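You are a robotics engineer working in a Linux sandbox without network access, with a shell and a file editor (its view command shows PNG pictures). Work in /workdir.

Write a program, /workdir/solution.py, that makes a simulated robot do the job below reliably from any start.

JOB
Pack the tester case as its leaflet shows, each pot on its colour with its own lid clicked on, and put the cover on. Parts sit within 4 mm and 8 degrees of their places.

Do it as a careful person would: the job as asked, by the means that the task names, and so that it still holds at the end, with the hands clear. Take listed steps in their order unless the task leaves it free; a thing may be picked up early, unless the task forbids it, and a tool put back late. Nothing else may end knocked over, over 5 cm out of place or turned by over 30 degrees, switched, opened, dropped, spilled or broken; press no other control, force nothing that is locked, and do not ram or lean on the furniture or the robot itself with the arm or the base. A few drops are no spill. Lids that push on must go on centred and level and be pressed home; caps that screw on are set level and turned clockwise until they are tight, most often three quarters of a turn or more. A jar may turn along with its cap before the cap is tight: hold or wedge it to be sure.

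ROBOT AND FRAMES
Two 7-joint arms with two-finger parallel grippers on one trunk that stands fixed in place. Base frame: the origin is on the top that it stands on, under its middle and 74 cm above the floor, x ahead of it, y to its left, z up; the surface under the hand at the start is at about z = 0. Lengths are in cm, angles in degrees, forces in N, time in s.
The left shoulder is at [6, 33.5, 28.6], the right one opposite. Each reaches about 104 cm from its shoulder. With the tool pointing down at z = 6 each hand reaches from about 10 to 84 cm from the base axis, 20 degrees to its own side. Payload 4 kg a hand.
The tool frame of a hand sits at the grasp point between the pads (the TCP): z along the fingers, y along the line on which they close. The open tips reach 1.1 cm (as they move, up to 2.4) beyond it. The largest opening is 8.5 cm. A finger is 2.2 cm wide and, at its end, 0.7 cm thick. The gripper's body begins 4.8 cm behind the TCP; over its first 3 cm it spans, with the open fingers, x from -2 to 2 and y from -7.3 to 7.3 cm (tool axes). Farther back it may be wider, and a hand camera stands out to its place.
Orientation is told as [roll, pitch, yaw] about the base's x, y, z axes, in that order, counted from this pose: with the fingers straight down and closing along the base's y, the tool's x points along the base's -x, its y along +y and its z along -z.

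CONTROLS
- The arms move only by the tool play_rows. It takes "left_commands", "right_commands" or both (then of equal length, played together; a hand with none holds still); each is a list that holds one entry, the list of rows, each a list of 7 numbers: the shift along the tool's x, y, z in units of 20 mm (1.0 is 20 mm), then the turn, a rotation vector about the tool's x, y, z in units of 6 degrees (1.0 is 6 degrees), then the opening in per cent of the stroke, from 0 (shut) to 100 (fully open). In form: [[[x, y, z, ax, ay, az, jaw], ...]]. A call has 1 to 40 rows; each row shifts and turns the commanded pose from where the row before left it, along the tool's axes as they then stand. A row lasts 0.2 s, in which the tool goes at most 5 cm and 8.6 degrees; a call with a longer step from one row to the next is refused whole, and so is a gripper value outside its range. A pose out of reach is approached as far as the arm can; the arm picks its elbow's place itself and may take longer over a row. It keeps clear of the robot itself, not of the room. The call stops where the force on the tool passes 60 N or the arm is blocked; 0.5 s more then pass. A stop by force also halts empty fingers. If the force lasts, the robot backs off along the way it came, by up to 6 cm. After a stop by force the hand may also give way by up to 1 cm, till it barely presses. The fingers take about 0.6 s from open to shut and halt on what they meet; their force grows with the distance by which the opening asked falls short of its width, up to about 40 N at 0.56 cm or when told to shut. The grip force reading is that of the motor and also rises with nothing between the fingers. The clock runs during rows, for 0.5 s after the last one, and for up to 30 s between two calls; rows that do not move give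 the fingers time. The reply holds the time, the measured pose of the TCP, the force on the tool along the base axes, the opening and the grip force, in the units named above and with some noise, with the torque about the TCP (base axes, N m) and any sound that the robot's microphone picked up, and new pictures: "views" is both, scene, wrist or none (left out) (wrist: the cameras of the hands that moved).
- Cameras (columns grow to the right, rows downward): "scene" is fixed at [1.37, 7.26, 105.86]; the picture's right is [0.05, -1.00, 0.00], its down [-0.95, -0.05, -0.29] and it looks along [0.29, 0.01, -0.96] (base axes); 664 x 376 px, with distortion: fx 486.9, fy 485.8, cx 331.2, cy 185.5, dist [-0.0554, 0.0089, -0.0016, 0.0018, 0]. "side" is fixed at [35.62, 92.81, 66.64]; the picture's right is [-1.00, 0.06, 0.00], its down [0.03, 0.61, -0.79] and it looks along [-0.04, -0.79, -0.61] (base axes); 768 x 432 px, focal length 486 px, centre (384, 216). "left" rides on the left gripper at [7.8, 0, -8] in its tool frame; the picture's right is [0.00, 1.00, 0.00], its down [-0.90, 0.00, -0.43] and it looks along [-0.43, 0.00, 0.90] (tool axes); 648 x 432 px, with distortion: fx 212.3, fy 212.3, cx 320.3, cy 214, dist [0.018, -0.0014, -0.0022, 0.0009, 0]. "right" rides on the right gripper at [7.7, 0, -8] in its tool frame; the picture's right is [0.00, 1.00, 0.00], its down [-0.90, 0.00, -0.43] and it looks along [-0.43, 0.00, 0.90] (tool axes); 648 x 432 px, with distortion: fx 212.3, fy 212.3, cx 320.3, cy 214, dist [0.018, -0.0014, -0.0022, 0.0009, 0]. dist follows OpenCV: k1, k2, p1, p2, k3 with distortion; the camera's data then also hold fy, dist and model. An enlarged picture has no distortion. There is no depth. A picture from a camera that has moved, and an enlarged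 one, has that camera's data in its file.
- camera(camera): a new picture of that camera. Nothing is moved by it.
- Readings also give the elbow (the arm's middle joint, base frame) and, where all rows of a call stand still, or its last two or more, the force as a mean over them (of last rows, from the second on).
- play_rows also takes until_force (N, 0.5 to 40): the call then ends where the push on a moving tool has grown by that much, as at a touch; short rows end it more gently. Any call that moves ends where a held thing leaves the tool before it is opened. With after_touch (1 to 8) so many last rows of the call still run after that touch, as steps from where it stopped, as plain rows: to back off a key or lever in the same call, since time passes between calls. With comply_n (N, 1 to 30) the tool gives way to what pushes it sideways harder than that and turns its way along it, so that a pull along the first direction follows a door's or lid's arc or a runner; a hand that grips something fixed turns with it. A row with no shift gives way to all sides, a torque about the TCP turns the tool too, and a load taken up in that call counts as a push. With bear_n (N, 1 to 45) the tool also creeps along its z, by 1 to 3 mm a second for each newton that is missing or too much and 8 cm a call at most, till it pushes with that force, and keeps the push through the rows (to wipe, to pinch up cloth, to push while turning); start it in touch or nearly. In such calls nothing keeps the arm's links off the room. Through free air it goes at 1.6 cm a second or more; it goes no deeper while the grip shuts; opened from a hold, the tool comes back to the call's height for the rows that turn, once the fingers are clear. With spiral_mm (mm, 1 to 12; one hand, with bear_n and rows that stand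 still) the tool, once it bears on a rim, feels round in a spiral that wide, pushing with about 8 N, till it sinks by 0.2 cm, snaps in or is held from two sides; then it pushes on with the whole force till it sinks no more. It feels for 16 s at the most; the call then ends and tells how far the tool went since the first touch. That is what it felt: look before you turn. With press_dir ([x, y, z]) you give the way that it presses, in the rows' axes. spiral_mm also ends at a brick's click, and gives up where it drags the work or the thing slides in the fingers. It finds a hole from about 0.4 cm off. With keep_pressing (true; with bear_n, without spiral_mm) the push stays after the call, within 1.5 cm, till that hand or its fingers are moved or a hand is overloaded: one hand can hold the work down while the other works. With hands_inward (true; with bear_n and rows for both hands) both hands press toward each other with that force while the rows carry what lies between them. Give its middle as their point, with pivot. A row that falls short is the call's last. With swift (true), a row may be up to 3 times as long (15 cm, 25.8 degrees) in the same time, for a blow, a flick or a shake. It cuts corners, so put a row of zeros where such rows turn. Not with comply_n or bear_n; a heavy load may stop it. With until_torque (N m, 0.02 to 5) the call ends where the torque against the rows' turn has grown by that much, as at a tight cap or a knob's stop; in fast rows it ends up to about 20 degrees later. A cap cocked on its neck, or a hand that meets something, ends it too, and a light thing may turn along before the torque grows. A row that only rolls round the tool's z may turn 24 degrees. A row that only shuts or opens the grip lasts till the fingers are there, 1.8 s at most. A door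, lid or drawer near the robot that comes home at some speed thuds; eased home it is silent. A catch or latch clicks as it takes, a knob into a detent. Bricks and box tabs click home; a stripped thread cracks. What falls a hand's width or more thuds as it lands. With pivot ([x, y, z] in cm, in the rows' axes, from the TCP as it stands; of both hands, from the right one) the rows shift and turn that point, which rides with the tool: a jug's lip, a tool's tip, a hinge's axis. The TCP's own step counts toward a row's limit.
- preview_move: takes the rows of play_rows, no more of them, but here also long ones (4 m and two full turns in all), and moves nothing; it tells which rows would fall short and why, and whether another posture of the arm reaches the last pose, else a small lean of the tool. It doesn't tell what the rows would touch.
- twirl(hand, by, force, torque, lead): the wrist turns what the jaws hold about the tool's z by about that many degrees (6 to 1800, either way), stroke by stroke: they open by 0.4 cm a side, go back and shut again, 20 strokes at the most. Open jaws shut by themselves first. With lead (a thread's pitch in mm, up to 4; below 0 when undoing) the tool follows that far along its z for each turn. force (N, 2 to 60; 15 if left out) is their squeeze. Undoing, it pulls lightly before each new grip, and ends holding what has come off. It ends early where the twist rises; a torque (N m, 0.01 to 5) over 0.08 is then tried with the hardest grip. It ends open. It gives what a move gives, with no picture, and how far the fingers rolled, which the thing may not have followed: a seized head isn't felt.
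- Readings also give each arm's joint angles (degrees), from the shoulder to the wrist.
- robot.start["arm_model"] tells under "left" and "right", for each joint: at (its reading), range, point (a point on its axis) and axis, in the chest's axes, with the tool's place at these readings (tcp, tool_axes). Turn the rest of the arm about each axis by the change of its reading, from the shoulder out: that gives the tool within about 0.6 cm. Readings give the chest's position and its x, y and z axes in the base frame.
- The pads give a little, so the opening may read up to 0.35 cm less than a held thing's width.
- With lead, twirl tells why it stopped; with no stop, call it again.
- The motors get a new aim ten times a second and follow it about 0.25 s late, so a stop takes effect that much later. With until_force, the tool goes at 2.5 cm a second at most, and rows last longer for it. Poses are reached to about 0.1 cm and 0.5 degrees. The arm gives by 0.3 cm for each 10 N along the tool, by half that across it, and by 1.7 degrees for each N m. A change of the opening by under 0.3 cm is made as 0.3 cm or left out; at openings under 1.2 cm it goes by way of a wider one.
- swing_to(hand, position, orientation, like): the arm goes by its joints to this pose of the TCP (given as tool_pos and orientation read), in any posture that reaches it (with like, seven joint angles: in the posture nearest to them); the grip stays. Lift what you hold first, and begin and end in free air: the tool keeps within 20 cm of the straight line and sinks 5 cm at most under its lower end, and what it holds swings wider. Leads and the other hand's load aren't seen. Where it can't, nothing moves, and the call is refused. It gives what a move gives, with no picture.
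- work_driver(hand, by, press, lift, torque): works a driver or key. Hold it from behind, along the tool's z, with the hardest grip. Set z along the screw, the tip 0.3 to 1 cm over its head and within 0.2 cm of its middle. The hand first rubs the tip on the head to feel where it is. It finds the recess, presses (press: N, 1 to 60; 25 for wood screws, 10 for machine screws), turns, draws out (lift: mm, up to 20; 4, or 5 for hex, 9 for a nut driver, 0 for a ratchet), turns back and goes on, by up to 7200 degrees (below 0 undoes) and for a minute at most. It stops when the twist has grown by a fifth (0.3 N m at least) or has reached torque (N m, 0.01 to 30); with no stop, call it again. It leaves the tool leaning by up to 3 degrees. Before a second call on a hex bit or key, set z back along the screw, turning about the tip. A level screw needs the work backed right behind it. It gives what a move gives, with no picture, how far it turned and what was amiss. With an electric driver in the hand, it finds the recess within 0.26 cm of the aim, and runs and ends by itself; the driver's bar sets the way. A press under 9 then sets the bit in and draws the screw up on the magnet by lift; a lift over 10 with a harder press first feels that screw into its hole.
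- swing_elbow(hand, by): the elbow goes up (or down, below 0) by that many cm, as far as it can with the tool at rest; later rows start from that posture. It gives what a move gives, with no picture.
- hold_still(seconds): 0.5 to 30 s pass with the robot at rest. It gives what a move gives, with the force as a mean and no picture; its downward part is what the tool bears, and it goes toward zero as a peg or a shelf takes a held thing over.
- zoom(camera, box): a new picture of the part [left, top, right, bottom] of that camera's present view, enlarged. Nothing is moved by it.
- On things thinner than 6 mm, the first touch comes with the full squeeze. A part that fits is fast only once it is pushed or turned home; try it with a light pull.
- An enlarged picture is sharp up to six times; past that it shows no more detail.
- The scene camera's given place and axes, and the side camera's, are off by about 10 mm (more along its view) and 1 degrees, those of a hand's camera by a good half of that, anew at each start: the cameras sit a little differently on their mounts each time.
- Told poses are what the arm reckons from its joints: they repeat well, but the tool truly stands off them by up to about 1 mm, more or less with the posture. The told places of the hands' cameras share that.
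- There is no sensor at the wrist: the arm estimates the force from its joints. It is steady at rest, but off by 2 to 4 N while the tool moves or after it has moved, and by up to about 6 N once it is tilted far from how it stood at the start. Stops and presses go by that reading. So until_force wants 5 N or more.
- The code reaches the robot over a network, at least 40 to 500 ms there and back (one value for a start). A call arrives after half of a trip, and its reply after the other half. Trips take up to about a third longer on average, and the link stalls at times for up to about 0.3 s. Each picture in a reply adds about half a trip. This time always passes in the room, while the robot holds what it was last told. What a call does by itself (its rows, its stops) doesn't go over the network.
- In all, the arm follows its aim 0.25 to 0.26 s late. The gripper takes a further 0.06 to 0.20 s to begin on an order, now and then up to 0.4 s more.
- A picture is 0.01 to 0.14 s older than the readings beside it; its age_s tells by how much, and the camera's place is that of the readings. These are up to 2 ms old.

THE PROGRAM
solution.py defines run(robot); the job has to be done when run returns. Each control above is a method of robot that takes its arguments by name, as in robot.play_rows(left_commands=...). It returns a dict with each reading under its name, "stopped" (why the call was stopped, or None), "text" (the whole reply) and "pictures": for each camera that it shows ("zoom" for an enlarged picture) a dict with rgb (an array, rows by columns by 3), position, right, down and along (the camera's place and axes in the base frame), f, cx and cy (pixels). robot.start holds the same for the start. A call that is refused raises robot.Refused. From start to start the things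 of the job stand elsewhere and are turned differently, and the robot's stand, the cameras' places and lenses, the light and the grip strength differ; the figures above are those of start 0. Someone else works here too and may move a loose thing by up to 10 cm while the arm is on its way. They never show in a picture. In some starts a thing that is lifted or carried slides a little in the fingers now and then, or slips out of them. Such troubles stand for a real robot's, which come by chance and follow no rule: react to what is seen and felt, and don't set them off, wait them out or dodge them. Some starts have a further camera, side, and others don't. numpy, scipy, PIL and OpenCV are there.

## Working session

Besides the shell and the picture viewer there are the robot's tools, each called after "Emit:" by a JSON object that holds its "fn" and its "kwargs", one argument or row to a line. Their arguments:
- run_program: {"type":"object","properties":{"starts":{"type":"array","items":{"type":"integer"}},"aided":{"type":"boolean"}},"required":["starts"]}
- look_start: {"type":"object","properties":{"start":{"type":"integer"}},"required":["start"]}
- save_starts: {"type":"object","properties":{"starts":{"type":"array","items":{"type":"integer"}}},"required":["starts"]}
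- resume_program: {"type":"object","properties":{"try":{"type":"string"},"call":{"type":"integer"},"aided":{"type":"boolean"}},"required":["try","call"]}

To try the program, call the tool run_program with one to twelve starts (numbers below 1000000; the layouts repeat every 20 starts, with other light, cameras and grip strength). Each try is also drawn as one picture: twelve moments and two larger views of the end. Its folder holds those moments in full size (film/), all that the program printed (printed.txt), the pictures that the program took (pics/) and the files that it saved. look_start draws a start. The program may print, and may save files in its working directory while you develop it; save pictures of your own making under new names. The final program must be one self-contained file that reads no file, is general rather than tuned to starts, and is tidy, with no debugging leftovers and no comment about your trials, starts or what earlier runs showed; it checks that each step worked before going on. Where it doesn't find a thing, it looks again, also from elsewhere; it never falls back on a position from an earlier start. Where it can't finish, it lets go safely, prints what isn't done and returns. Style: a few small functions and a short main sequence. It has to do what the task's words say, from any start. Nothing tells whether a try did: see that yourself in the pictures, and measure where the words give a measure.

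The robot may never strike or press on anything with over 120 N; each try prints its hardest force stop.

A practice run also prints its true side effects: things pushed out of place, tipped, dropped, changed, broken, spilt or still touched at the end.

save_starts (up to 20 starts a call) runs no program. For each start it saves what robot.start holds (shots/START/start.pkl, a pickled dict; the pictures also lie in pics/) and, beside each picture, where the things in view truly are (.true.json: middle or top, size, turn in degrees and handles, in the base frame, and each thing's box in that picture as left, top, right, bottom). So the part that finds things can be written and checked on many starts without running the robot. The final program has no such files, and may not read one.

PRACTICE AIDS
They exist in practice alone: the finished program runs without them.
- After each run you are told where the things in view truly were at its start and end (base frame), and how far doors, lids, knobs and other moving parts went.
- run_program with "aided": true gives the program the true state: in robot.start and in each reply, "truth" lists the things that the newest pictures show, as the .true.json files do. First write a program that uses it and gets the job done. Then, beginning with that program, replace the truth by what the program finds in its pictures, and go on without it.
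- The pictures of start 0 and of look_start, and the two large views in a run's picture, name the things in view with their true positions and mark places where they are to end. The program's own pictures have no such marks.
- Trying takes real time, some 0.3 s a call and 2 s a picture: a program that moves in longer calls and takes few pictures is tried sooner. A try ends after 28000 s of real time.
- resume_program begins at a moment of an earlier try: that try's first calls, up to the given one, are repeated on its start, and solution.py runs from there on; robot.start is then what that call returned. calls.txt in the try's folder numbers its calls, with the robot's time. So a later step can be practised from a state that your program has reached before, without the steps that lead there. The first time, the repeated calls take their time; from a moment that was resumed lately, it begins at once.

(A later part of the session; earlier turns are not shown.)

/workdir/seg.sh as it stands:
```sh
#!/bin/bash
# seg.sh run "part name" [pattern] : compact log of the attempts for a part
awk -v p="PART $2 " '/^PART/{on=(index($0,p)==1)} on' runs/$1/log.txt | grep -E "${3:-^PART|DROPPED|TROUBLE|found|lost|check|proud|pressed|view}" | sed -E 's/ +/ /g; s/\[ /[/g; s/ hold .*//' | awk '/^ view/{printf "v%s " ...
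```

```bash
cd /workdir && ./seg.sh 026_start49 "swatch book" "^PART|TROUBLE|found|lost|check|proud|view|sight|bear" | cut -c1-170 | head -50;  ./seg.sh 026_start49 "brush" "^PART|TROUBLE|found|lost|check|proud|view|sight|bear|until_force': 6" | cut -c1-170 | head -50
```

```text
PART swatch book 1 None
v6 v7  found swatch book 1.56 [53.61 51.9 1.75] tilt 178.0 moved 10.92 TRUE-err [0.11 -0.1 0.15] tilt 2/180
 [8] 843.3 play_ l n=7 {'bear_n': 8} [50.48, 51.97, 4.69] [0.2, -0.6, 0.0] F [3.9, -0.9, 7.8] gap 0.0 
PART swatch book 2 None
v8 v9  found swatch book 1.43 [51.13 51.92 1.77] tilt 174.0 moved 2.48 TRUE-err [0.03 0.02 0.17] tilt 6/180
 [18] 893.1 play_ l n=6 {'bear_n': 8} [48.27, 53.33, 4.7] [0.5, -0.4, -29.9] F [2.4, -1.3, 6.7] gap 0.0 
PART swatch book 3 None
v10 v11  found swatch book 1.66 [48.91 52.89 1.72] tilt 178.0 moved 2.42 TRUE-err [0.11 -0.11 0.12] tilt 2/180
v12  found swatch book 1.59 [48.9 52.83 1.85] tilt 177.0 moved 0.15 TRUE-err [0.1 -0.17 0.25] tilt 3/180
TROUBLE the left hand did not get through: stopped in row 3 (left hand): the held thing left the tool; the commanded pose is now the measure
PART swatch book 4 None
v13 v14  found swatch book 1.19 [49.04 53.72 1.92] tilt 176.0 moved 6.86 TRUE-err [0.04 -0.08 0.32] tilt 4/180
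v15  found swatch book 1.53 [49.07 54.03 1.7 ] tilt 178.0 moved 0.38 TRUE-err [0.07 0.23 0.1 ] tilt 2/180
v16 v17  sight [0.15 0.04 0.07] [-0. -4. -0.] [0.88 81.34 -0.25] TRUE-err [0.04 -0.14 0.05] tilt 72/73
v18 v19  sight [-0.05 0.01 0.06] [0. 0. -0.] [0.89 79.75 -0.4 ] TRUE-err [0.1 -0.07 -0.05] tilt 75/76
 proud 0.04
PART swatch book 5 None
v20 v21  found swatch book 1.7 [47.49 47.73 1.6 ] tilt 0.0 moved 7.64 TRUE-err [0.09 -0.07 0. ] tilt 0/0
v22  found swatch book 1.76 [47.5 47.77 1.6 ] tilt 0.0 moved 0.03 TRUE-err [0.1 -0.03 0. ] tilt 0/0
v23 v24  sight [-0.08 0.14 -0.1 ] [0. -0. -0.] [0.98 170.8 0.81] TRUE-err [0.17 -0.01 0.04] tilt 0/0
v25 v26  sight [-0.01 0.06 0. ] [0. -0. -0.] [0.98 170.97 0.83] TRUE-err [0.18 -0.04 0.01] tilt 0/0
 [76] 1049.2 play_ l n=5 {'bear_n': 8} [28.26, 15.37, 6.41] [0.2, 0.1, -89.6] F [-1.2, -0.7, 4.9] gap 3.01 
 proud -0.04
v27  check swatch book 1.77 0.98 [-3.61 -0.07 3.95 -0.01 0.45 90.11] [-3.63 0. 4. ] [0.76 27.71 1. ]
PART brush 0 [50.8 26.67 1.51 123.97 -130.51 -0. ]
v28  found brush 1.23 [50.79 26.98 1.51] tilt 180.0 moved 0.31 TRUE-err [0.09 0.18 0.01] tilt 0/0
v29 v30  sight [0.16 -0.07 -0.04] [1. 0. 0.] [0.91 59.5 0.72] TRUE-err [0.02 0.04 -0.07] tilt 1/0
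v31 v32  sight [0.03 -0.02 0.02] [0. -1. 0.] [0.92 60.24 0.69] TRUE-err [0.04 0.01 -0.12] tilt 1/0
 [94] 1090.5 play_ l n=9 {'until_force': 6} [24.1, 21.12, 6.35] [0.6, -11.6, 90.6] F [-0.4, 0.8, -0.4] gap 1.19 stopped in row 9 (left hand)
 [95] 1092.2 play_ l n=5 {'bear_n': 8} [24.1, 21.18, 6.24] [0.5, -11.3, 90.7] F [-1.3, 2.0, 10.6] gap 1.19 
 proud -0.04
v33  check brush 1.54 0.93 [-7.72 5.43 3.83 -127.3 127.07 -1.07] [-7.73 5.5 3.9 ] [0.8 17.95 1. ]
PART brush 0 [33.68 -2.9 1.51 139.15 114.18 0. ]
v34  found brush 1.35 [33.82 -3.07 1.51] tilt 0.0 moved 0.22 TRUE-err [0.12 -0.07 0.01] tilt 0/0
v35 v36  sight [-0.11 0.16 -0.15] [0. 1. 1.] [0.84 46.6 0.66] TRUE-err [0.12 -0.03 0.14] tilt 1/1
v37 v38  sight [0.01 -0.01 0.01] [0. -0. -0.] [0.82 46.87 0.64] TRUE-err [0.09 -0.09 0.15] tilt 0/1
 [113] 1131.6 play_ l n=9 {'until_force': 6} [24.21, 10.35, 6.37] [0.1, -0.8, -88.9] F [0.1, -0.7, 1.0] gap 1.19 stopped in row 8 (left hand
 [114] 1133.4 play_ l n=5 {'bear_n': 8} [24.27, 10.31, 6.33] [0.4, -1.1, -88.9] F [1.0, 1.1, 9.0] gap 1.19 
 proud 0.23
v39  check brush 1.55 0.9 [-7.69 -5.58 4.18 -0.77 -0.93 -89.7 ] [-7.73 -5.5 3.9 ] [0.84 23.52 1. ]
v40 v41  check red lid 1.81 0.86 [6.78 8.15 5.77 1.42 -3.44 149.54] [6.8 8.2 5.7] [0.8 64.75 1. ]
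 check orange lid 1.11 0.94 [6.8 2.76 5.87 0.91 -4.01 150.42] [6.8 2.8 5.7] [0.8 64.75 1. ]
 check yellow lid 1.94 0.98 [6.81 -2.56 5.93 -0.89 -1.1 61.76] [6.8 -2.6 5.7] [0.8 64.75 1. ]
 check green lid 1.82 0.86 [1.41 8.23 5.68 1.89 -0.67 -58.6 ] [1.4 8.2 5.7] [0.8 64.75 1. ]
 check blue lid 1.83 0.88 [1.42 2.83 5.75 -0.12 1.23 104.67] [1.4 2.8 5.7] [0.8 64.75 1. ]
 check purple lid 1.79 0.83 [1.4 -2.59 5.8 1.65 0.84 104.99] [1.4 -2.6 5.7] [0.8 64.75 1. ]
 check roller 1.5 0.98 [6.79 -8.23 4.45 -69.05 -165.54 -1.2 ] [6.8 -8.3 4.4] [0.8 64.75 1. ]
 check roller 1.44 0.96 [1.37 -8.27 4.43 -89.62 156.06 0.64] [1.4 -8.3 4.4] [0.8 64.75 1. ]
 check swatch book 1.81 0.97 [-3.59 -0.08 4.02 0.44 0.03 90.07] [-3.63 0. 4. ] [0.8 64.75 1. ]
 check brush 1.44 0.75 [-7.89 5.43 3.83 -126.49 128.05 -0.41] [-7.73 5.5 3.9 ] [0.8 64.75 1. ]
 check brush 1.45 0.79 [-7.91 -5.82 3.66 -1.84 -1.95 -88.45] [-7.73 -5.5 3.9 ] [0.8 64.75 1. ]
PART brush 1 [24.06 9.48 3.68 -1.84 -1.96 -88.12]
v42  found brush 1.55 [24.4 9.53 4.05] tilt 2.0 moved 0.51 TRUE-err [0.2 -0.27 -0.05] tilt 2/4
v43 v44  sight SLID [0.27 0.07 -0.24] [0. -1. 0.] [0.94 47.64 0.61] TRUE-err [0.1 -0.04 0.16] tilt 1/3
v45 v46  sight [0.02 -0.04 -0.01] [0. -0. -0.] [0.95 48.89 0.65] TRUE-err [0.12 -0.07 0.17] tilt 0/2
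 [136] 1182.6 play_ l n=10 {'until_force': 6} [24.19, 9.99, 6.1] [-0.2, 1.6, -89.3] F [-0.4, -0.3, 1.6] gap 1.19 stopped in row 10 (left han
 [137] 1184.4 play_ l n=5 {'bear_n': 8} [24.19, 10.04, 6.09] [-0.1, 1.3, -89.3] F [-0.9, 0.6, 8.2] gap 1.19 
 proud 0.07
v47  check brush 1.58 0.93 [-7.71 -5.5 3.86 0.19 1.26 -89.71] [-7.73 -5.5 3.9 ] [0.77 22.89 1. ]
```

```bash
cd /workdir && ls && wc -l src/* && cat src/a_geometry.py src/b_models.py
```

```text
__pycache__
base.py
build.sh
bundle.py
bundle2.py
col.py
core.py
ed.py
fake.py
fitcase.py
geo.py
kin.py
mkresume.py
mont.py
off.py
pics
prof.py
runs
seg.sh
shots
solution.py
src
start0
t_bias.py
t_cal.py
t_cand.py
t_case.py
t_casefit.py
t_cover.py
t_crop.py
t_drops.py
t_dry.py
t_edge.py
t_face.py
t_find.py
t_flip.py
t_flip2.py
t_held.py
t_look.py
t_paint.py
t_paper.py
t_plan.py
t_replay.py
t_route.py
t_stuck.py
t_stuck2.py
t_survey.py
t_wb.py
tmp
truth.py
   89 src/a_geometry.py
  259 src/b_models.py
  184 src/c_vision.py
  140 src/d_arm.py
   77 src/dev.py
  212 src/e_bench.py
  225 src/f_finding.py
  371 src/g_handling.py
   46 src/x_collect.py
   34 src/x_drop.py
 1637 total
"""Packs the tester case in the order of its leaflet and puts the cover on.

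Every thing is a small painted 3-D model that is fitted to the pictures of the hand cameras.
Lengths are in cm and angles in degrees; poses are 4 x 4 matrices, singly or in stacks.
"""
import contextlib
import copy
import functools
import itertools

import cv2
import numpy as np
from numpy.linalg import inv, norm
from scipy.optimize import least_squares
from scipy.spatial import ConvexHull
from scipy.spatial.transform import Rotation

RANDOM = np.random.default_rng(0)


class Trouble(Exception):
    """A step did not work."""


# ---------------------------------------------------------------- poses

def frame(shift=(0, 0, 0), turn=(0, 0, 0)):
    """The pose with this shift and rotation vector."""
    shift, turn = np.broadcast_arrays(np.asarray(shift, float), np.radians(turn))
    pose = np.zeros(shift.shape[:-1] + (4, 4))
    pose[..., :3, :3] = Rotation.from_rotvec(turn.reshape(-1, 3)).as_matrix().reshape(turn.shape + (3,))
    pose[..., :3, 3], pose[..., 3, 3] = shift, 1
    return pose


def from_axes(axes, position):
    return np.vstack([np.column_stack([*axes, position]), [0, 0, 0, 1]])


def turn_of(pose):
    return np.degrees(Rotation.from_matrix(pose[..., :3, :3]).as_rotvec())


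def about(axis, angles):
    return frame(turn=np.multiply.outer(angles, np.eye(3)['xyz'.index(axis)]))


def products(first, second):
    """Every pose of one stack times every pose of another."""
    return (first.reshape(-1, 1, 4, 4) @ second.reshape(1, -1, 4, 4)).reshape(-1, 4, 4)


def nudge(pose, change):
    """The pose shifted, and turned on the spot, in the axes of the base."""
    moved = frame(turn=change[..., 3:]) @ pose
    moved[..., :3, 3] = pose[..., :3, 3] + change[..., :3]
    return moved


def raised(pose, height):
    return frame([0, 0, height]) @ pose


def carry(pose, points):
    return points @ pose[..., :3, :3].swapaxes(-1, -2) + pose[..., None, :3, 3]


def tilt(pose):
    return np.degrees(np.arccos(np.clip(pose[..., 2, 2], -1, 1)))


def apart(first, second):
    """The distance and the angle between two poses."""
    return norm((first - second)[..., :3, 3], axis=-1), norm(turn_of(inv(first) @ second), axis=-1)


def between(start, end):
    """The change that nudges one pose into another."""
    return np.r_[end[:3, 3] - start[:3, 3], turn_of(end @ inv(start))]


def line(start, end, step=4.8, turn=8.3):
    """Poses after start that lead straight to end."""
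    change = between(start, end)
    count = int(max(norm(change[:3]) / step, norm(change[3:]) / turn)) + 1
    return nudge(start, np.outer(np.arange(1, count + 1) / count, change))


DOWN = about('y', 180)


# ---------------------------------------------------------------- models

COLOURS = ('red', 'orange', 'yellow', 'green', 'blue', 'purple')
PAINTS = {  # ranges of hue, saturation and brightness after white balance
    'red': ((-14, 17), (.3, 2), (.1, 2)), 'orange': ((15, 35), (.57, 2), (.2, 2)),
    'yellow': ((36, 64), (.45, 2), (.2, 2)), 'green': ((62, 145), (.2, 2), (.1, 2)),
    'teal': ((135, 198), (.22, 2), (.1, 2)), 'blue': ((203, 250), (.15, 2), (.1, 2)),
    'purple': ((252, 335), (.15, 2), (.1, 2)), 'wood': ((24, 44), (.34, .66), (.25, 2)),
    'cream': ((33, 66), (.14, .42), (.35, 2)), 'white': ((-200, 200), (-1, .4), (.3, 2)),
    'dark': ((-200, 200), (-1, 2), (-1, .55)), 'pale': ((-200, 200), (-1, .32), (-1, 2)),
    'gold': ((37, 66), (.32, 2), (.2, 2)), 'paper': ((-200, 200), (-1, .32), (.3, 3)),
    'bright': ((-200, 200), (-1, .32), (.8, 3))}
VOTES = {'white': (-1, .25), 'pale': (-1, .25), 'cream': (-1, .5), 'paper': (-1, .5), 'bright': (0, 1)}  # if not -1 to 1
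WOOD_RGB, HAND_TINT = np.array([.725, .58, .392]), np.array([1.08, 1, .92])
BOARD_TOP, FLOOR, FOAM_TOP = .9, 1.9, 3.3
WELLS = [(x, y) for x in (6.8, 1.4) for y in (8.2, 2.8, -2.6)]
ROLLER_WELLS = [(6.8, -8.3), (1.4, -8.3)]
SLOTS = [(-3.63, 0, 1.6, 6.1, 2.5), (-7.73, 5.5, .88, 4.85, 3), (-7.73, -5.5, .88, 4.85, 3)]


def box(x, y, z):
    return np.array(list(itertools.product(x, y, z)), float)


def cylinder(radius, z, at=(0, 0)):
    rim = complex(*at) + radius * np.exp(2j * np.pi * np.arange(16) / 16)
    return np.array([(p.real, p.imag, height) for p in rim for height in z])


def planes(corners):
    return np.unique(ConvexHull(corners).equations.round(4), axis=0)


def loft(profile, core=(0, 0), at=(0, 0)):
    """A skin round a core rectangle, from rows of radius, height and the paint that follows."""
    rim = np.exp(2j * np.pi * (np.arange(40) + .5) / 40)
    corner = np.sign(rim.real) * core[0] + 1j * np.sign(rim.imag) * core[1]
    rings = np.array([complex(*at) + radius * rim + corner * (radius > 0) for radius, *_ in profile])
    heights = np.array([[row[1]] * len(rim) for row in profile])
    return np.stack([rings.real, rings.imag, heights], -1), [row[2] for row in profile[:-1]]


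def block(half, z, radius, top, side, at=(0, 0)):
    """The skin of a box with rounded edges."""
    bend = [(max(radius * np.sin(a), .001), radius * (1 - np.cos(a))) for a in np.radians([0, 30, 60, 90])]
    profile = [(0, z[0], side)] + [(r, z[0] + dz, side) for r, dz in bend]
    profile += [(r, z[1] - dz, top) for r, dz in bend[::-1]] + [(0, z[1])]
    return loft(profile, np.subtract(half, radius), at)


def patch(half, z, paint, at=(0, 0)):
    """The skin of a flat painted rectangle."""
    return loft([(.02, z, 'margin'), (.01, z, paint), (0, z)], half, at)


class Shape:
    """Painted faces with sample dots, the edges between the faces, and convex solids."""

    def __init__(self, skins, solids, *keys, clear=False, bores=np.zeros((0, 3)), fine=.12):
        self.clear, self.bores = clear, bores
        self.corners, self.solids = np.vstack(solids), [planes(solid) for solid in solids]
        self.radius = norm(self.corners, axis=1).max()
        self.spacing = .1 + self.radius / 40
        quads, paints, sides = [], [], []
        for rings, band_paints in skins:
            ahead = np.roll(rings, -1, 1)
            number = len(paints) + np.arange(rings[1:, :, 0].size).reshape(len(rings) - 1, -1)
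            quads.append(np.stack([rings[:-1], ahead[:-1], ahead[1:], rings[1:]], 2).reshape(-1, 4, 3))
            paints += [face for paint in band_paints for face in np.broadcast_to(paint, rings.shape[1])]
            sides += [(face, other, 1) for face, other in zip(number[1:].flat, number[:-1].flat)]
            sides += [(face, other, 3) for face, other in zip(number.flat, np.roll(number, 1, 1).flat)]
        quads, paints = np.concatenate(quads), np.array(paints)
        normals = np.cross(quads[:, 2] - quads[:, 0], quads[:, 3] - quads[:, 1]) / 2
        areas = norm(normals, axis=1) + 1e-12
        self.normals, self.middles = normals / areas[:, None], quads.mean(1)
        self.ranges = np.array([PAINTS.get(paint, np.zeros((3, 2))) for paint in paints], float)
        self.sample_edges(quads, paints, np.array(sides), fine)
        self.sample_faces(quads, paints, areas)
        self.marks = {key: self.dots[self.dot_paints == key].mean(0) for key in keys}

    def sample_edges(self, quads, paints, sides, fine):
        starts = quads[sides[:, 0], 0]
        runs = quads[sides[:, 0], sides[:, 2]] - starts
        counts = norm(runs, axis=1) / np.clip(norm(runs, axis=1) / 12, fine, self.spacing)
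        marks = np.arange(counts.sum())
        edge = np.searchsorted(counts.cumsum()[:-1], marks, 'right')
        self.tangents = runs[edge] / norm(runs[edge], axis=1)[:, None]
        self.edges = starts[edge] + runs[edge] * (1 - (counts.cumsum()[edge] - marks) / counts[edge])[:, None]
        self.between = sides[edge, :2]
        self.border = np.not_equal(*paints[self.between].T)

    def sample_faces(self, quads, paints, areas, count=160):
        kinds = np.unique(np.char.add(paints, np.where(abs(self.normals[:, 2]) > .9, ' end', '')), return_inverse=True)[1]
        share = areas / np.bincount(kinds, areas)[kinds] ** .5 * np.isin(paints, list(PAINTS))
        ends = np.cumsum(share + 1e-12)
        face = np.searchsorted(ends, (np.arange(count) + .5) / count * ends[-1])
        u, v = RANDOM.random((2, count, 1))
        a, b, c, d = quads[face].swapaxes(0, 1)
        self.dots = (1 - v) * (a + u * (b - a)) + v * (d + u * (c - d))
        self.dot_normals, self.dot_paints, self.dot_ranges = self.normals[face], paints[face], self.ranges[face]
        self.dot_votes = np.array([VOTES.get(paint, (-1, 1)) for paint in self.dot_paints]).T
        self.dot_areas = areas[face] / (share[face] + 1e-12) * ends[-1] / count

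    def outline(self, eye):
        """Which edge samples show as a contour or a change of paint, and which of their two faces show."""
        facing = (((eye - self.middles) * self.normals).sum(1) > 0)[self.between]
        return (facing.sum(1) == 1) | (facing.all(1) & self.border), facing


def case_shape():
    hull = [loft([(.01, z, 'shell'), (0, z)], half)[0][0] for half, z in
            (((10.15, 11.95), BOARD_TOP), ((10.15, 11.95), FLOOR), ((9.5, 11.3), FOAM_TOP), ((0, 0), FOAM_TOP))]
    skins = [(np.array(hull), ['shell'] * 3), loft([(.01, FOAM_TOP, 'dark'), (0, FOAM_TOP)], (9.4, 11.2))]
    bores = np.column_stack([WELLS + ROLLER_WELLS, [1.85] * 6 + [1.55] * 2])
    for (*at, radius), paint in zip(bores, COLOURS + ('base',) * 2):
        skins.append(loft([(radius + .1, FOAM_TOP, 'dark'), (radius, FOAM_TOP, 'dark'), (radius, FLOOR)], at=at))
        skins.append(loft([(1.6, FLOOR, 'base'), (1.5, FLOOR, paint), (0, FLOOR)], at=at))
    solids = [box((-10.15, 10.15), (-11.95, 11.95), (BOARD_TOP, FLOOR)), box((-9.5, 9.5), (-11.3, 11.3), (FLOOR, FOAM_TOP))]
    for (x, y, wide, long, gap), side in itertools.product(SLOTS, (1, -1)):
        solids.append(box((x - wide - .3, x + wide + .3), (y + side * gap, y + side * (long + .3)), (FOAM_TOP, 3.8)))
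    return Shape(skins, solids, 'blue', bores=bores, fine=.5)


def pot_shape(colour):
    label = [colour] * 27 + ['pale'] * 13
    profile = [(0, -2, 'white'), (1.7, -2, 'white'), (1.8, -1.9, 'white'), (1.8, -1.6, colour), (1.8, -1.24, label),
               (1.8, .57, colour), (1.8, .96, 'white'), (1.8, 1.2, 'white'), (1.6, 1.25, 'white'), (1.47, 2, 'white'), (1.05, 2, colour), (0, 2)]
    return Shape([loft(profile)], [cylinder(1.8, (-2, 1.2)), cylinder(1.55, (-2, 2))], colour)


def lid_shape(colour):
    profile = [(1.6, -.6), (1.8, -.6), (1.9, -.5), (1.9, .5), (1.8, .6), (0, .6)]
    hollow = loft([(0, -.6, colour), (1.6, -.6, 'margin'), (1.61, -.6)])
    return Shape([loft([row + (colour,) for row in profile]), hollow], [cylinder(1.9, (-.6, .6))], colour)


def roller_shape():
    profile = [(0, -2.5, 'dark'), (.3, -2.5, 'gold'), (.6, -2.5, 'cream'), (1.32, -2.5, 'cream'), (1.5, -2.3, 'cream'),
               (1.5, 2.3, 'cream'), (1.32, 2.5, 'cream'), (.6, 2.5, 'gold'), (.3, 2.5, 'dark'), (0, 2.5)]
    return Shape([loft(profile)], [cylinder(1.5, (-2.5, 2.5))], 'cream')


def swatch_shape():
    skins = [block((6, 1.5), (-.7, .7), .14, 'card', 'card'), loft([(.01, .7, 'white'), (0, .7)], (1, 1.3), (4.8, 0))]
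    skins += [patch((.65, 1.13), .71, colour, (2.94 - 1.5 * k, 0)) for k, colour in enumerate(COLOURS)]
    skins += [loft([(.4, -.7, paint), (.7, -.7)], (5.2, .7)) for paint in ('paper', 'bright')]
    return Shape(skins, [box(np.linspace(-6, 6, 7), (-1.5, 1.5), (-.7, .7))], 'green', 'paper', 'bright')


def brush_shape():
    pieces = [(-1.91, 2.87, .61, .61, .45, 'teal'), (1.77, .81, .81, .61, .15, 'pale'), (3.68, 1.1, .76, .5, .25, 'wood')]
    return Shape([block((long, wide), (-tall, tall), radius, paint, paint, (x, 0)) for x, long, wide, tall, radius, paint in pieces],
                 [box((x - long, x, x + long), (-wide, wide), (-tall, tall)) for x, long, wide, tall, *_ in pieces], 'teal')


def cover_shape():
    skins = [block((11.75, 9.95), (-4.1, 1.8), .01, 'glass', 'glass'), block((4, .79), (1.8, 4.15), .28, 'wood', 'wood'),
             loft([(5, 1.8, 'pale'), (2, 1.8)], (4, .8))]
    solids = [box(np.linspace(-11.75, 11.75, 9), np.linspace(-9.95, 9.95, 7), (-4.1, 1.8)), box((-4, 4), (-.8, .8), (1.8, 4.15))]
    return Shape(skins, solids, 'wood', clear=True)


def board_shape():
    skins = [block((16.5, 42.5), (0, BOARD_TOP), .01, 'top', 'shade'), loft([(4, 0, 'pale'), (.5, 0)], (16.5, 42.5)),
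             loft([(3, BOARD_TOP, 'wood'), (.01, BOARD_TOP)], (13, 39))]
    return Shape(skins, [box((-16.5, 16.5), (-42.5, 42.5), (-1, BOARD_TOP))])


class Thing:
    """A shape and where it is believed to be."""

    def __init__(self, name, shape, pose=None):
        self.name, self.shape, self.pose = name, shape, pose

    def corners(self):
        return carry(self.pose, self.shape.corners)

    def distance(self, points):
        """How far the points are from the thing; below 0 inside it."""
        local = carry(inv(self.pose), points)
        return np.min([(local @ solid[:, :3].T + solid[:, 3]).max(-1) for solid in self.shape.solids], 0)

    def hides(self, eye, points, margin):
        """Which points the thing, grown by a margin, hides from the eye."""
        local, hidden = carry(inv(self.pose), np.vstack([eye, points])), np.zeros(len(points), bool)
        if all(norm(np.cross(local[0], local[1:]), axis=1) > (self.shape.radius + 1) * norm(local[1:] - local[0], axis=1)):
            return hidden
        for solid in self.shape.solids:
            heights = local @ solid[:, :3].T + solid[:, 3] - margin
            fall = heights[0] - heights[1:] + 1e-9
            crossing = heights[0] / fall
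            hidden |= np.where(fall > 0, crossing, 0).max(1) < np.where(fall < 0, crossing, 1).min(1).clip(max=1)
        eye, ends, bores = local[0], local[1:], self.shape.bores
        mouths = ends + (eye - ends) * ((FOAM_TOP - ends[:, 2:]) / (eye[2] - ends[:, 2:])).clip(min=0)
        return hidden & (norm(mouths[:, None, :2] - bores[:, :2], axis=-1) > bores[:, 2] - .05).all(1)


class Part(Thing):
    """A thing to be packed. While a hand or the case holds it, its pose follows that holder."""

    def __init__(self, name, shape, seat, depth, rests, symmetries, width, grips):
        self.seat, self.depth, self.rests, self.symmetries = seat, depth, rests, symmetries
        self.width, self.grips, self.holder, self.last = width, grips, None, None
        bites = shape.corners[:, 2].max() + carry(grips, np.array([[0, 0, tip_reach(width)]]))[:, 0, 2] * np.sign(grips[:, 2, 2])
        self.grip_costs = apart(grips[0], grips)[0] + 12 * np.exp(-bites / .3)
        self.large, self.clicks = shape.radius > 4, name.endswith('lid')
        self.sure, self.doubt, self.tries = 0, .85, 0
        super().__init__(name, shape)

    @property
    def pose(self):
        return self.offset if self.holder is None else self.holder.pose @ self.offset

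    @pose.setter
    def pose(self, pose):
        self.offset = pose if self.holder is None else inv(self.holder.pose) @ pose

    def pass_to(self, holder):
        pose, self.holder = self.pose, holder
        self.pose = pose

    def forget(self):
        if self.offset is not None:
            self.last, self.holder, self.offset = self.pose, None, None


def grips(width, depths, leans, along=(0,), turns=(0,)):
    """Tool poses that close along a part's y, lean about it, and reach down to these heights of the part."""
    poses = []
    for lowest, lean, x, turn in itertools.product(depths, leans, along, turns):
        sine = np.sin(np.radians(lean))
        corner = np.clip(1.2 * sine, -.7, .7)
        on_pad = frame([corner, 0, -tip_reach(width)])
        poses.append(frame([x, 0, lowest + 1.1 * abs(sine) - corner * sine]) @ about('z', turn) @ about('y', lean) @ DOWN @ on_pad)
    return np.array(poses)


def leaflet():
    """The parts in the order of the leaflet."""
    spin, flat, flip = about('z', np.arange(0, 360, 15)), about('y', [0]), about('x', [0, 180])
    steep, slight = (0, -15, 15, -30, 30, -45, 45, -60, 60), (0, -12, 12, -25, 25)
    across = about('y', [-90, 90, -125, 125]) @ DOWN @ frame([0, 0, .8 - tip_reach(3.3)])
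    parts = [Part(f'{colour} pot', pot_shape(colour), frame([*well, 3.9]), 1.4, about('y', [0, 90, 180]), spin, 3.6,
                  np.vstack([grips(3.6, (-.2,), steep), across])) for colour, well in zip(COLOURS, WELLS)]
    on_lid = products(flip, np.vstack([grips(3.8, (-.35, -.1), slight + (-45, 45)), grips(3.8, (-.35,), (0,), (-.6, .6))]))
    parts += [Part(f'{colour} lid', lid_shape(colour), frame([*well, 5.7]), .8, about('y', [0, 90]), spin, 3.8, on_lid)
              for colour, well in zip(COLOURS, WELLS)]
    roller, brush = roller_shape(), brush_shape()
    parts += [Part('roller', roller, frame([*well, 4.4]), 1.4, about('y', [0, 90]), products(spin, flip), 3,
                   np.vstack([grips(3, (-.1,), steep), across[:2]])) for well in ROLLER_WELLS]
    on_back = about('x', 180) @ products(about('z', [0, 180]), np.vstack([grips(3, (-.35,), (0,)), grips(3, (-.35,), (50,), (4,))]))
    parts += [Part('swatch book', swatch_shape(), frame([*SLOTS[0][:2], 4], [0, 0, 90]), .5, about('x', [0, 180, 90, -90]), flat, 3,
                   np.vstack([grips(3, (-.35, 0), slight, (0, -1, 1), (0, 180)), on_back]))]
    parts += [Part('brush', brush, frame([*slot[:2], 3.9], [0, 0, -90]), .5, about('x', [0, 90]), flip, 1.2,
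                   grips(1.2, (-.35, -.2), slight, (-.5, -1.5), (0, 180))) for slot in SLOTS[1:]]
    return parts + [Part('cover', cover_shape(), frame([0, 0, 6], [0, 0, 90]), 1.4, flat, about('z', [0, 180]), 1.6,
                         grips(1.6, (2.3,), steep[:7]))]
```

```bash
cd /workdir && cat src/c_vision.py
```

```text
# ---------------------------------------------------------------- vision

GOOD_FIT = .8
CROWD = 2.5
AREA = .5


def evidence(hsv, ranges):
    """From -1 to 1: how well these colours lie within the ranges of a paint."""
    away = abs(hsv - np.mean(ranges, -1))
    away[..., 0] = 180 - abs(180 - away[..., 0])
    return np.clip(((np.ptp(ranges, axis=-1) / 2 - away) / (3, .05, .05)).min(-1), -1, 1)


def camera_pose(picture):
    return from_axes([picture[axis] for axis in ('right', 'down', 'along')], picture['position'])


class View:
    """A picture of a hand camera, without distortion and with the hand's own parts masked."""

    def __init__(self, picture, arm):
        self.f, self.centre, rgb = picture['f'], np.array([picture['cx'], picture['cy']]), picture['rgb']
        if 'dist' in picture:
            lens = np.array([[self.f, 0, picture['cx']], [0, self.f, picture['cy']], [0, 0, 1]])
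            rgb = cv2.undistort(rgb, lens, np.array(picture['dist'], float))
        self.rgb = cv2.GaussianBlur(np.float32(rgb * arm.gains / 255), (0, 0), .8)
        self.hsv, self.glare = cv2.cvtColor(self.rgb, cv2.COLOR_RGB2HSV), rgb.min(-1) > 235
        self.arm, self.told = arm, camera_pose(picture)
        self.mask = np.pad(np.ones(np.subtract(rgb.shape[:2], 10), np.uint8), 5)
        for solid in finger_solids(arm.gap, .12) + PALM[:1]:
            outline = np.int32(self.project(carry(arm.pose, solid)))
            cv2.fillConvexPoly(self.mask, cv2.convexHull(outline), 0)

    @property
    def camera(self):
        return self.told @ self.arm.mount

    @property
    def eye(self):
        return self.camera[:3, 3]

    def dehazed(self, thing):
        """This view without the milky veil that lies over the dark faces of the thing."""
        at, view = self.pixels(carry(thing.pose, thing.shape.dots[thing.shape.dot_paints == 'dark'])), copy.copy(self)
        if self.mask[at].any():
            veil = np.median(self.rgb[at][self.mask[at] > 0], 0)
            view.rgb = np.sqrt(np.clip(3 * (self.rgb ** 2 - veil ** 2) + .05, 0, 1))
            view.hsv = cv2.cvtColor(view.rgb, cv2.COLOR_RGB2HSV)
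        return view

    def project(self, points):
        local = carry(inv(self.camera), points)
        return self.centre + self.f * local[..., :2] / local[..., 2:].clip(min=.5)

    def cast(self, pixels, height):
        """The points at this height that these pixels show."""
        rays = np.column_stack([(pixels - self.centre) / self.f, np.ones(len(pixels))]) @ self.camera[:3, :3].T
        return self.eye + rays * (height - self.eye[2]) / rays[:, 2:].clip(max=-.01)

    def pixels(self, points):
        column, row = np.moveaxis(self.project(points).round().astype(int), -1, 0)
        return row.clip(0, self.mask.shape[0] - 1), column.clip(0, self.mask.shape[1] - 1)

    def blobs(self, paint):
        """The middle pixels of the patches of a paint that stand out from what is round them."""
        backdrop = cv2.resize(cv2.medianBlur(np.uint8(self.rgb[4::8, 4::8].clip(0, 1) * 255), 25), self.mask.shape[::-1]) / 255
        contrast = norm(np.subtract(*[rgb / (rgb.max(-1, keepdims=True) + .05) for rgb in (self.rgb, backdrop)]), axis=-1)
        found = np.uint8((evidence(self.hsv, PAINTS[paint]) > .3) & (contrast > .09)) & self.mask
        _, _, sizes, middles = cv2.connectedComponentsWithStats(cv2.morphologyEx(found, cv2.MORPH_OPEN, np.ones((3, 3))))
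        return middles[1:][sizes[1:, -1] * (norm(self.cast(middles[1:], 2) - self.eye, axis=1) / self.f) ** 2 > 1]

    def votes(self, shape, poses):
        """For each pose and sample dot: how much it shows, and how well its paint agrees."""
        dots = carry(poses, shape.dots)
        sight = self.eye - dots
        facing = (sight * (shape.dot_normals @ poses[..., :3, :3].swapaxes(-1, -2))).sum(-1) / norm(sight, axis=-1)
        at = self.pixels(dots)
        return facing.clip(min=0) * self.mask[at] * ~self.glare[at], evidence(self.hsv[at], shape.dot_ranges).clip(*shape.dot_votes)

    def shows(self, points, thing, others):
        shown = self.mask[self.pixels(points)] > 0
        for other in others:
            if not other.shape.clear:
                shown &= ~other.hides(self.eye, points, -.1 if other is thing else .15)
        return shown

    def match(self, thing, others, reach):
        """Points on the thing's visible edges, their normals in the picture, the edges found there and their strength."""
        shape = thing.shape
        used, facing = shape.outline(carry(inv(thing.pose), self.eye[None]))
        used[used] = self.shows(carry(thing.pose, shape.edges[used]), thing, others)
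        local, faces = shape.edges[used], shape.between[used]
        if not used.any():
            return local, local[:, :2], local[:, :2], local[:, 0]
        points = carry(thing.pose, local)
        pixels = self.project(points)
        along = self.project(carry(thing.pose, local + .01 * shape.tangents[used])) - pixels
        normals = along[:, ::-1] * (1, -1) / (norm(along, axis=1, keepdims=True) + 1e-9)
        scale = self.f / norm(points - self.eye, axis=1, keepdims=True)
        span, steps = np.maximum(reach * scale, 2) * normals, np.linspace(-1, 1, 33)
        trail = pixels[:, None] + steps[:, None] * span[:, None]
        slope = norm(np.subtract(*self.beside(trail, normals * .7)), axis=-1)
        ahead, behind = self.beside(trail, normals * np.maximum(1.5, scale / 16), cv2.COLOR_RGB2HSV)
        sides = np.sign(((self.project(carry(thing.pose, shape.middles[faces])) - pixels[:, None]) * normals[:, None]).sum(-1))
        change = [evidence(ahead, ranges) - evidence(behind, ranges) for ranges in shape.ranges[faces.T][:, :, None]]
        painted = ((sides * facing[used]).T[..., None] * change).sum(0).clip(-1, 2)
        peak = (slope[:, 1:-1] >= slope[:, :-2]) & (slope[:, 1:-1] >= slope[:, 2:]) & (slope[:, 1:-1] > .012)
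        best = (peak * (slope ** .5 * np.exp(painted / 2 - steps ** 2))[:, 1:-1]).argmax(1)
        before, top, after = np.take_along_axis(slope, best[:, None] + np.arange(3), 1).T
        shift = steps[best + 1] + ((after - before) / (2 * top - before - after + 1e-9)).clip(-1, 1) / 32
        shift[~peak.any(1)] = 50
        across, beside = abs((pixels[:, None] - pixels) @ np.stack([normals, normals[:, ::-1] * (1, -1)], -1)).transpose(2, 0, 1)
        crowded = (across > .5) & (across < CROWD) & (beside < .6 * shape.spacing * scale)
        found = points, normals / np.maximum(reach / 4 * scale, .4), pixels + shift[:, None] * span, (top / .08).clip(max=1)
        return [item[~crowded.any(1)] for item in found]

    def beside(self, trail, offset, code=None):
        sides = [cv2.remap(self.rgb, np.float32(trail + sign * offset[:, None]), None, cv2.INTER_CUBIC) for sign in (1, -1)]
        return [cv2.cvtColor(side, code) for side in sides] if code else sides


def score(shape, poses, views):
    """How well the paints agree with the views in each pose, and how much of the pictures that explains."""
    weights, votes = np.stack([view.votes(shape, poses) for view in views], 1)
    eyes = np.array([view.eye for view in views])[:, None]
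    sizes = (eyes[..., 2] / norm(eyes - poses[:, :3, 3], axis=-1) / shape.radius) ** 2
    return (weights * votes).sum((0, 2)) / (weights.sum((0, 2)) + 15) + AREA * (weights * votes @ shape.dot_areas * sizes).mean(0)


def search(shape, poses, views, freedom, settle=lambda poses: poses, weight=0):
    """The pose near one of these whose paints agree best with the views; with a weight, low poses are the likelier."""
    for spread in (1, .7, .45, .3, .2, .1):
        seeds = poses[np.arange(max(120, 12 * len(poses))) % len(poses)]
        changes = RANDOM.normal(0, spread, (len(seeds), len(freedom))) @ freedom
        poses = settle(np.concatenate([poses, nudge(seeds, changes)]))
        poses = poses[np.argsort(poses[:, 2, 3] * weight - score(shape, poses, views))[:int(3 + 12 * spread)]]
    return poses[0]


def agreement(thing, views, others):
    """How much of the thing the views show, and how well that agrees with its paints (-1 to 1)."""
    shown = agreed = 0
    for view in views:
        weights, votes = view.votes(thing.shape, thing.pose)
        weights *= view.shows(carry(thing.pose, thing.shape.dots), thing, others)
        shown, agreed = shown + weights.sum(), agreed + weights @ votes
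    return shown, agreed / (shown + 1e-9)


def fit(thing, views, others, freedom, reach=.3, riders=()):
    """Moves the thing, with its riders, onto the edges in the views. Returns the share of its edges that are met."""
    start, amounts = thing.pose, np.zeros(len(freedom))
    probes, pairs = np.vstack([amounts, .01 * np.eye(len(freedom))]), list(itertools.product(views, [thing, *riders]))
    for span in (reach, reach * .6, max(reach * .3, .1), .1):
        matches = [view.match(member, others, span) for view, member in pairs]
        for _ in range(4):
            shifts = nudge(start, (amounts + probes) @ freedom) @ inv(thing.pose)
            misses = np.hstack([((view.project(carry(shifts, points)) - found) * normals).sum(-1)
                                for (view, _), (points, normals, found, _) in zip(pairs, matches)])
            slopes, weights = (misses[1:] - misses[0]) / .01, .2 / (1 + misses[0] ** 2 / 4) ** 2
            amounts -= np.linalg.solve(slopes * weights @ slopes.T + np.eye(len(freedom)),
                                       slopes * weights @ misses[0] + amounts)
        thing.pose = nudge(start, amounts @ freedom)
    return np.hstack([match[3] for match in matches]) @ (abs(misses[0]) < 2) / (misses.shape[1] + 5)


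def best_fit(thing, views, others, freedom, reach, riders=(), tries=5, hint=None, enough=GOOD_FIT):
    """Fits the thing from its pose, from a hint and from poses round them, till it fits well. Returns that share."""
    start, results = thing.pose, []
    for k in range(1, tries + 1):
        support = fit(thing, views, others, freedom, reach, riders)
        distance, angle = apart(start, thing.pose)
        oddness = (distance + np.radians(angle) * thing.shape.radius) / 15
        results.append((support + agreement(thing, views, others)[1] / 2 - oddness, support, thing.pose))
        _, support, best = max(results, key=lambda result: result[0])
        if support > enough:
            break
        scatter = RANDOM.normal(0, (k - 1) % 3, len(freedom)) @ freedom
        thing.pose = hint if k == 2 and hint is not None else nudge(best if k % 2 else start, scatter)
    thing.pose = best
    return support
```

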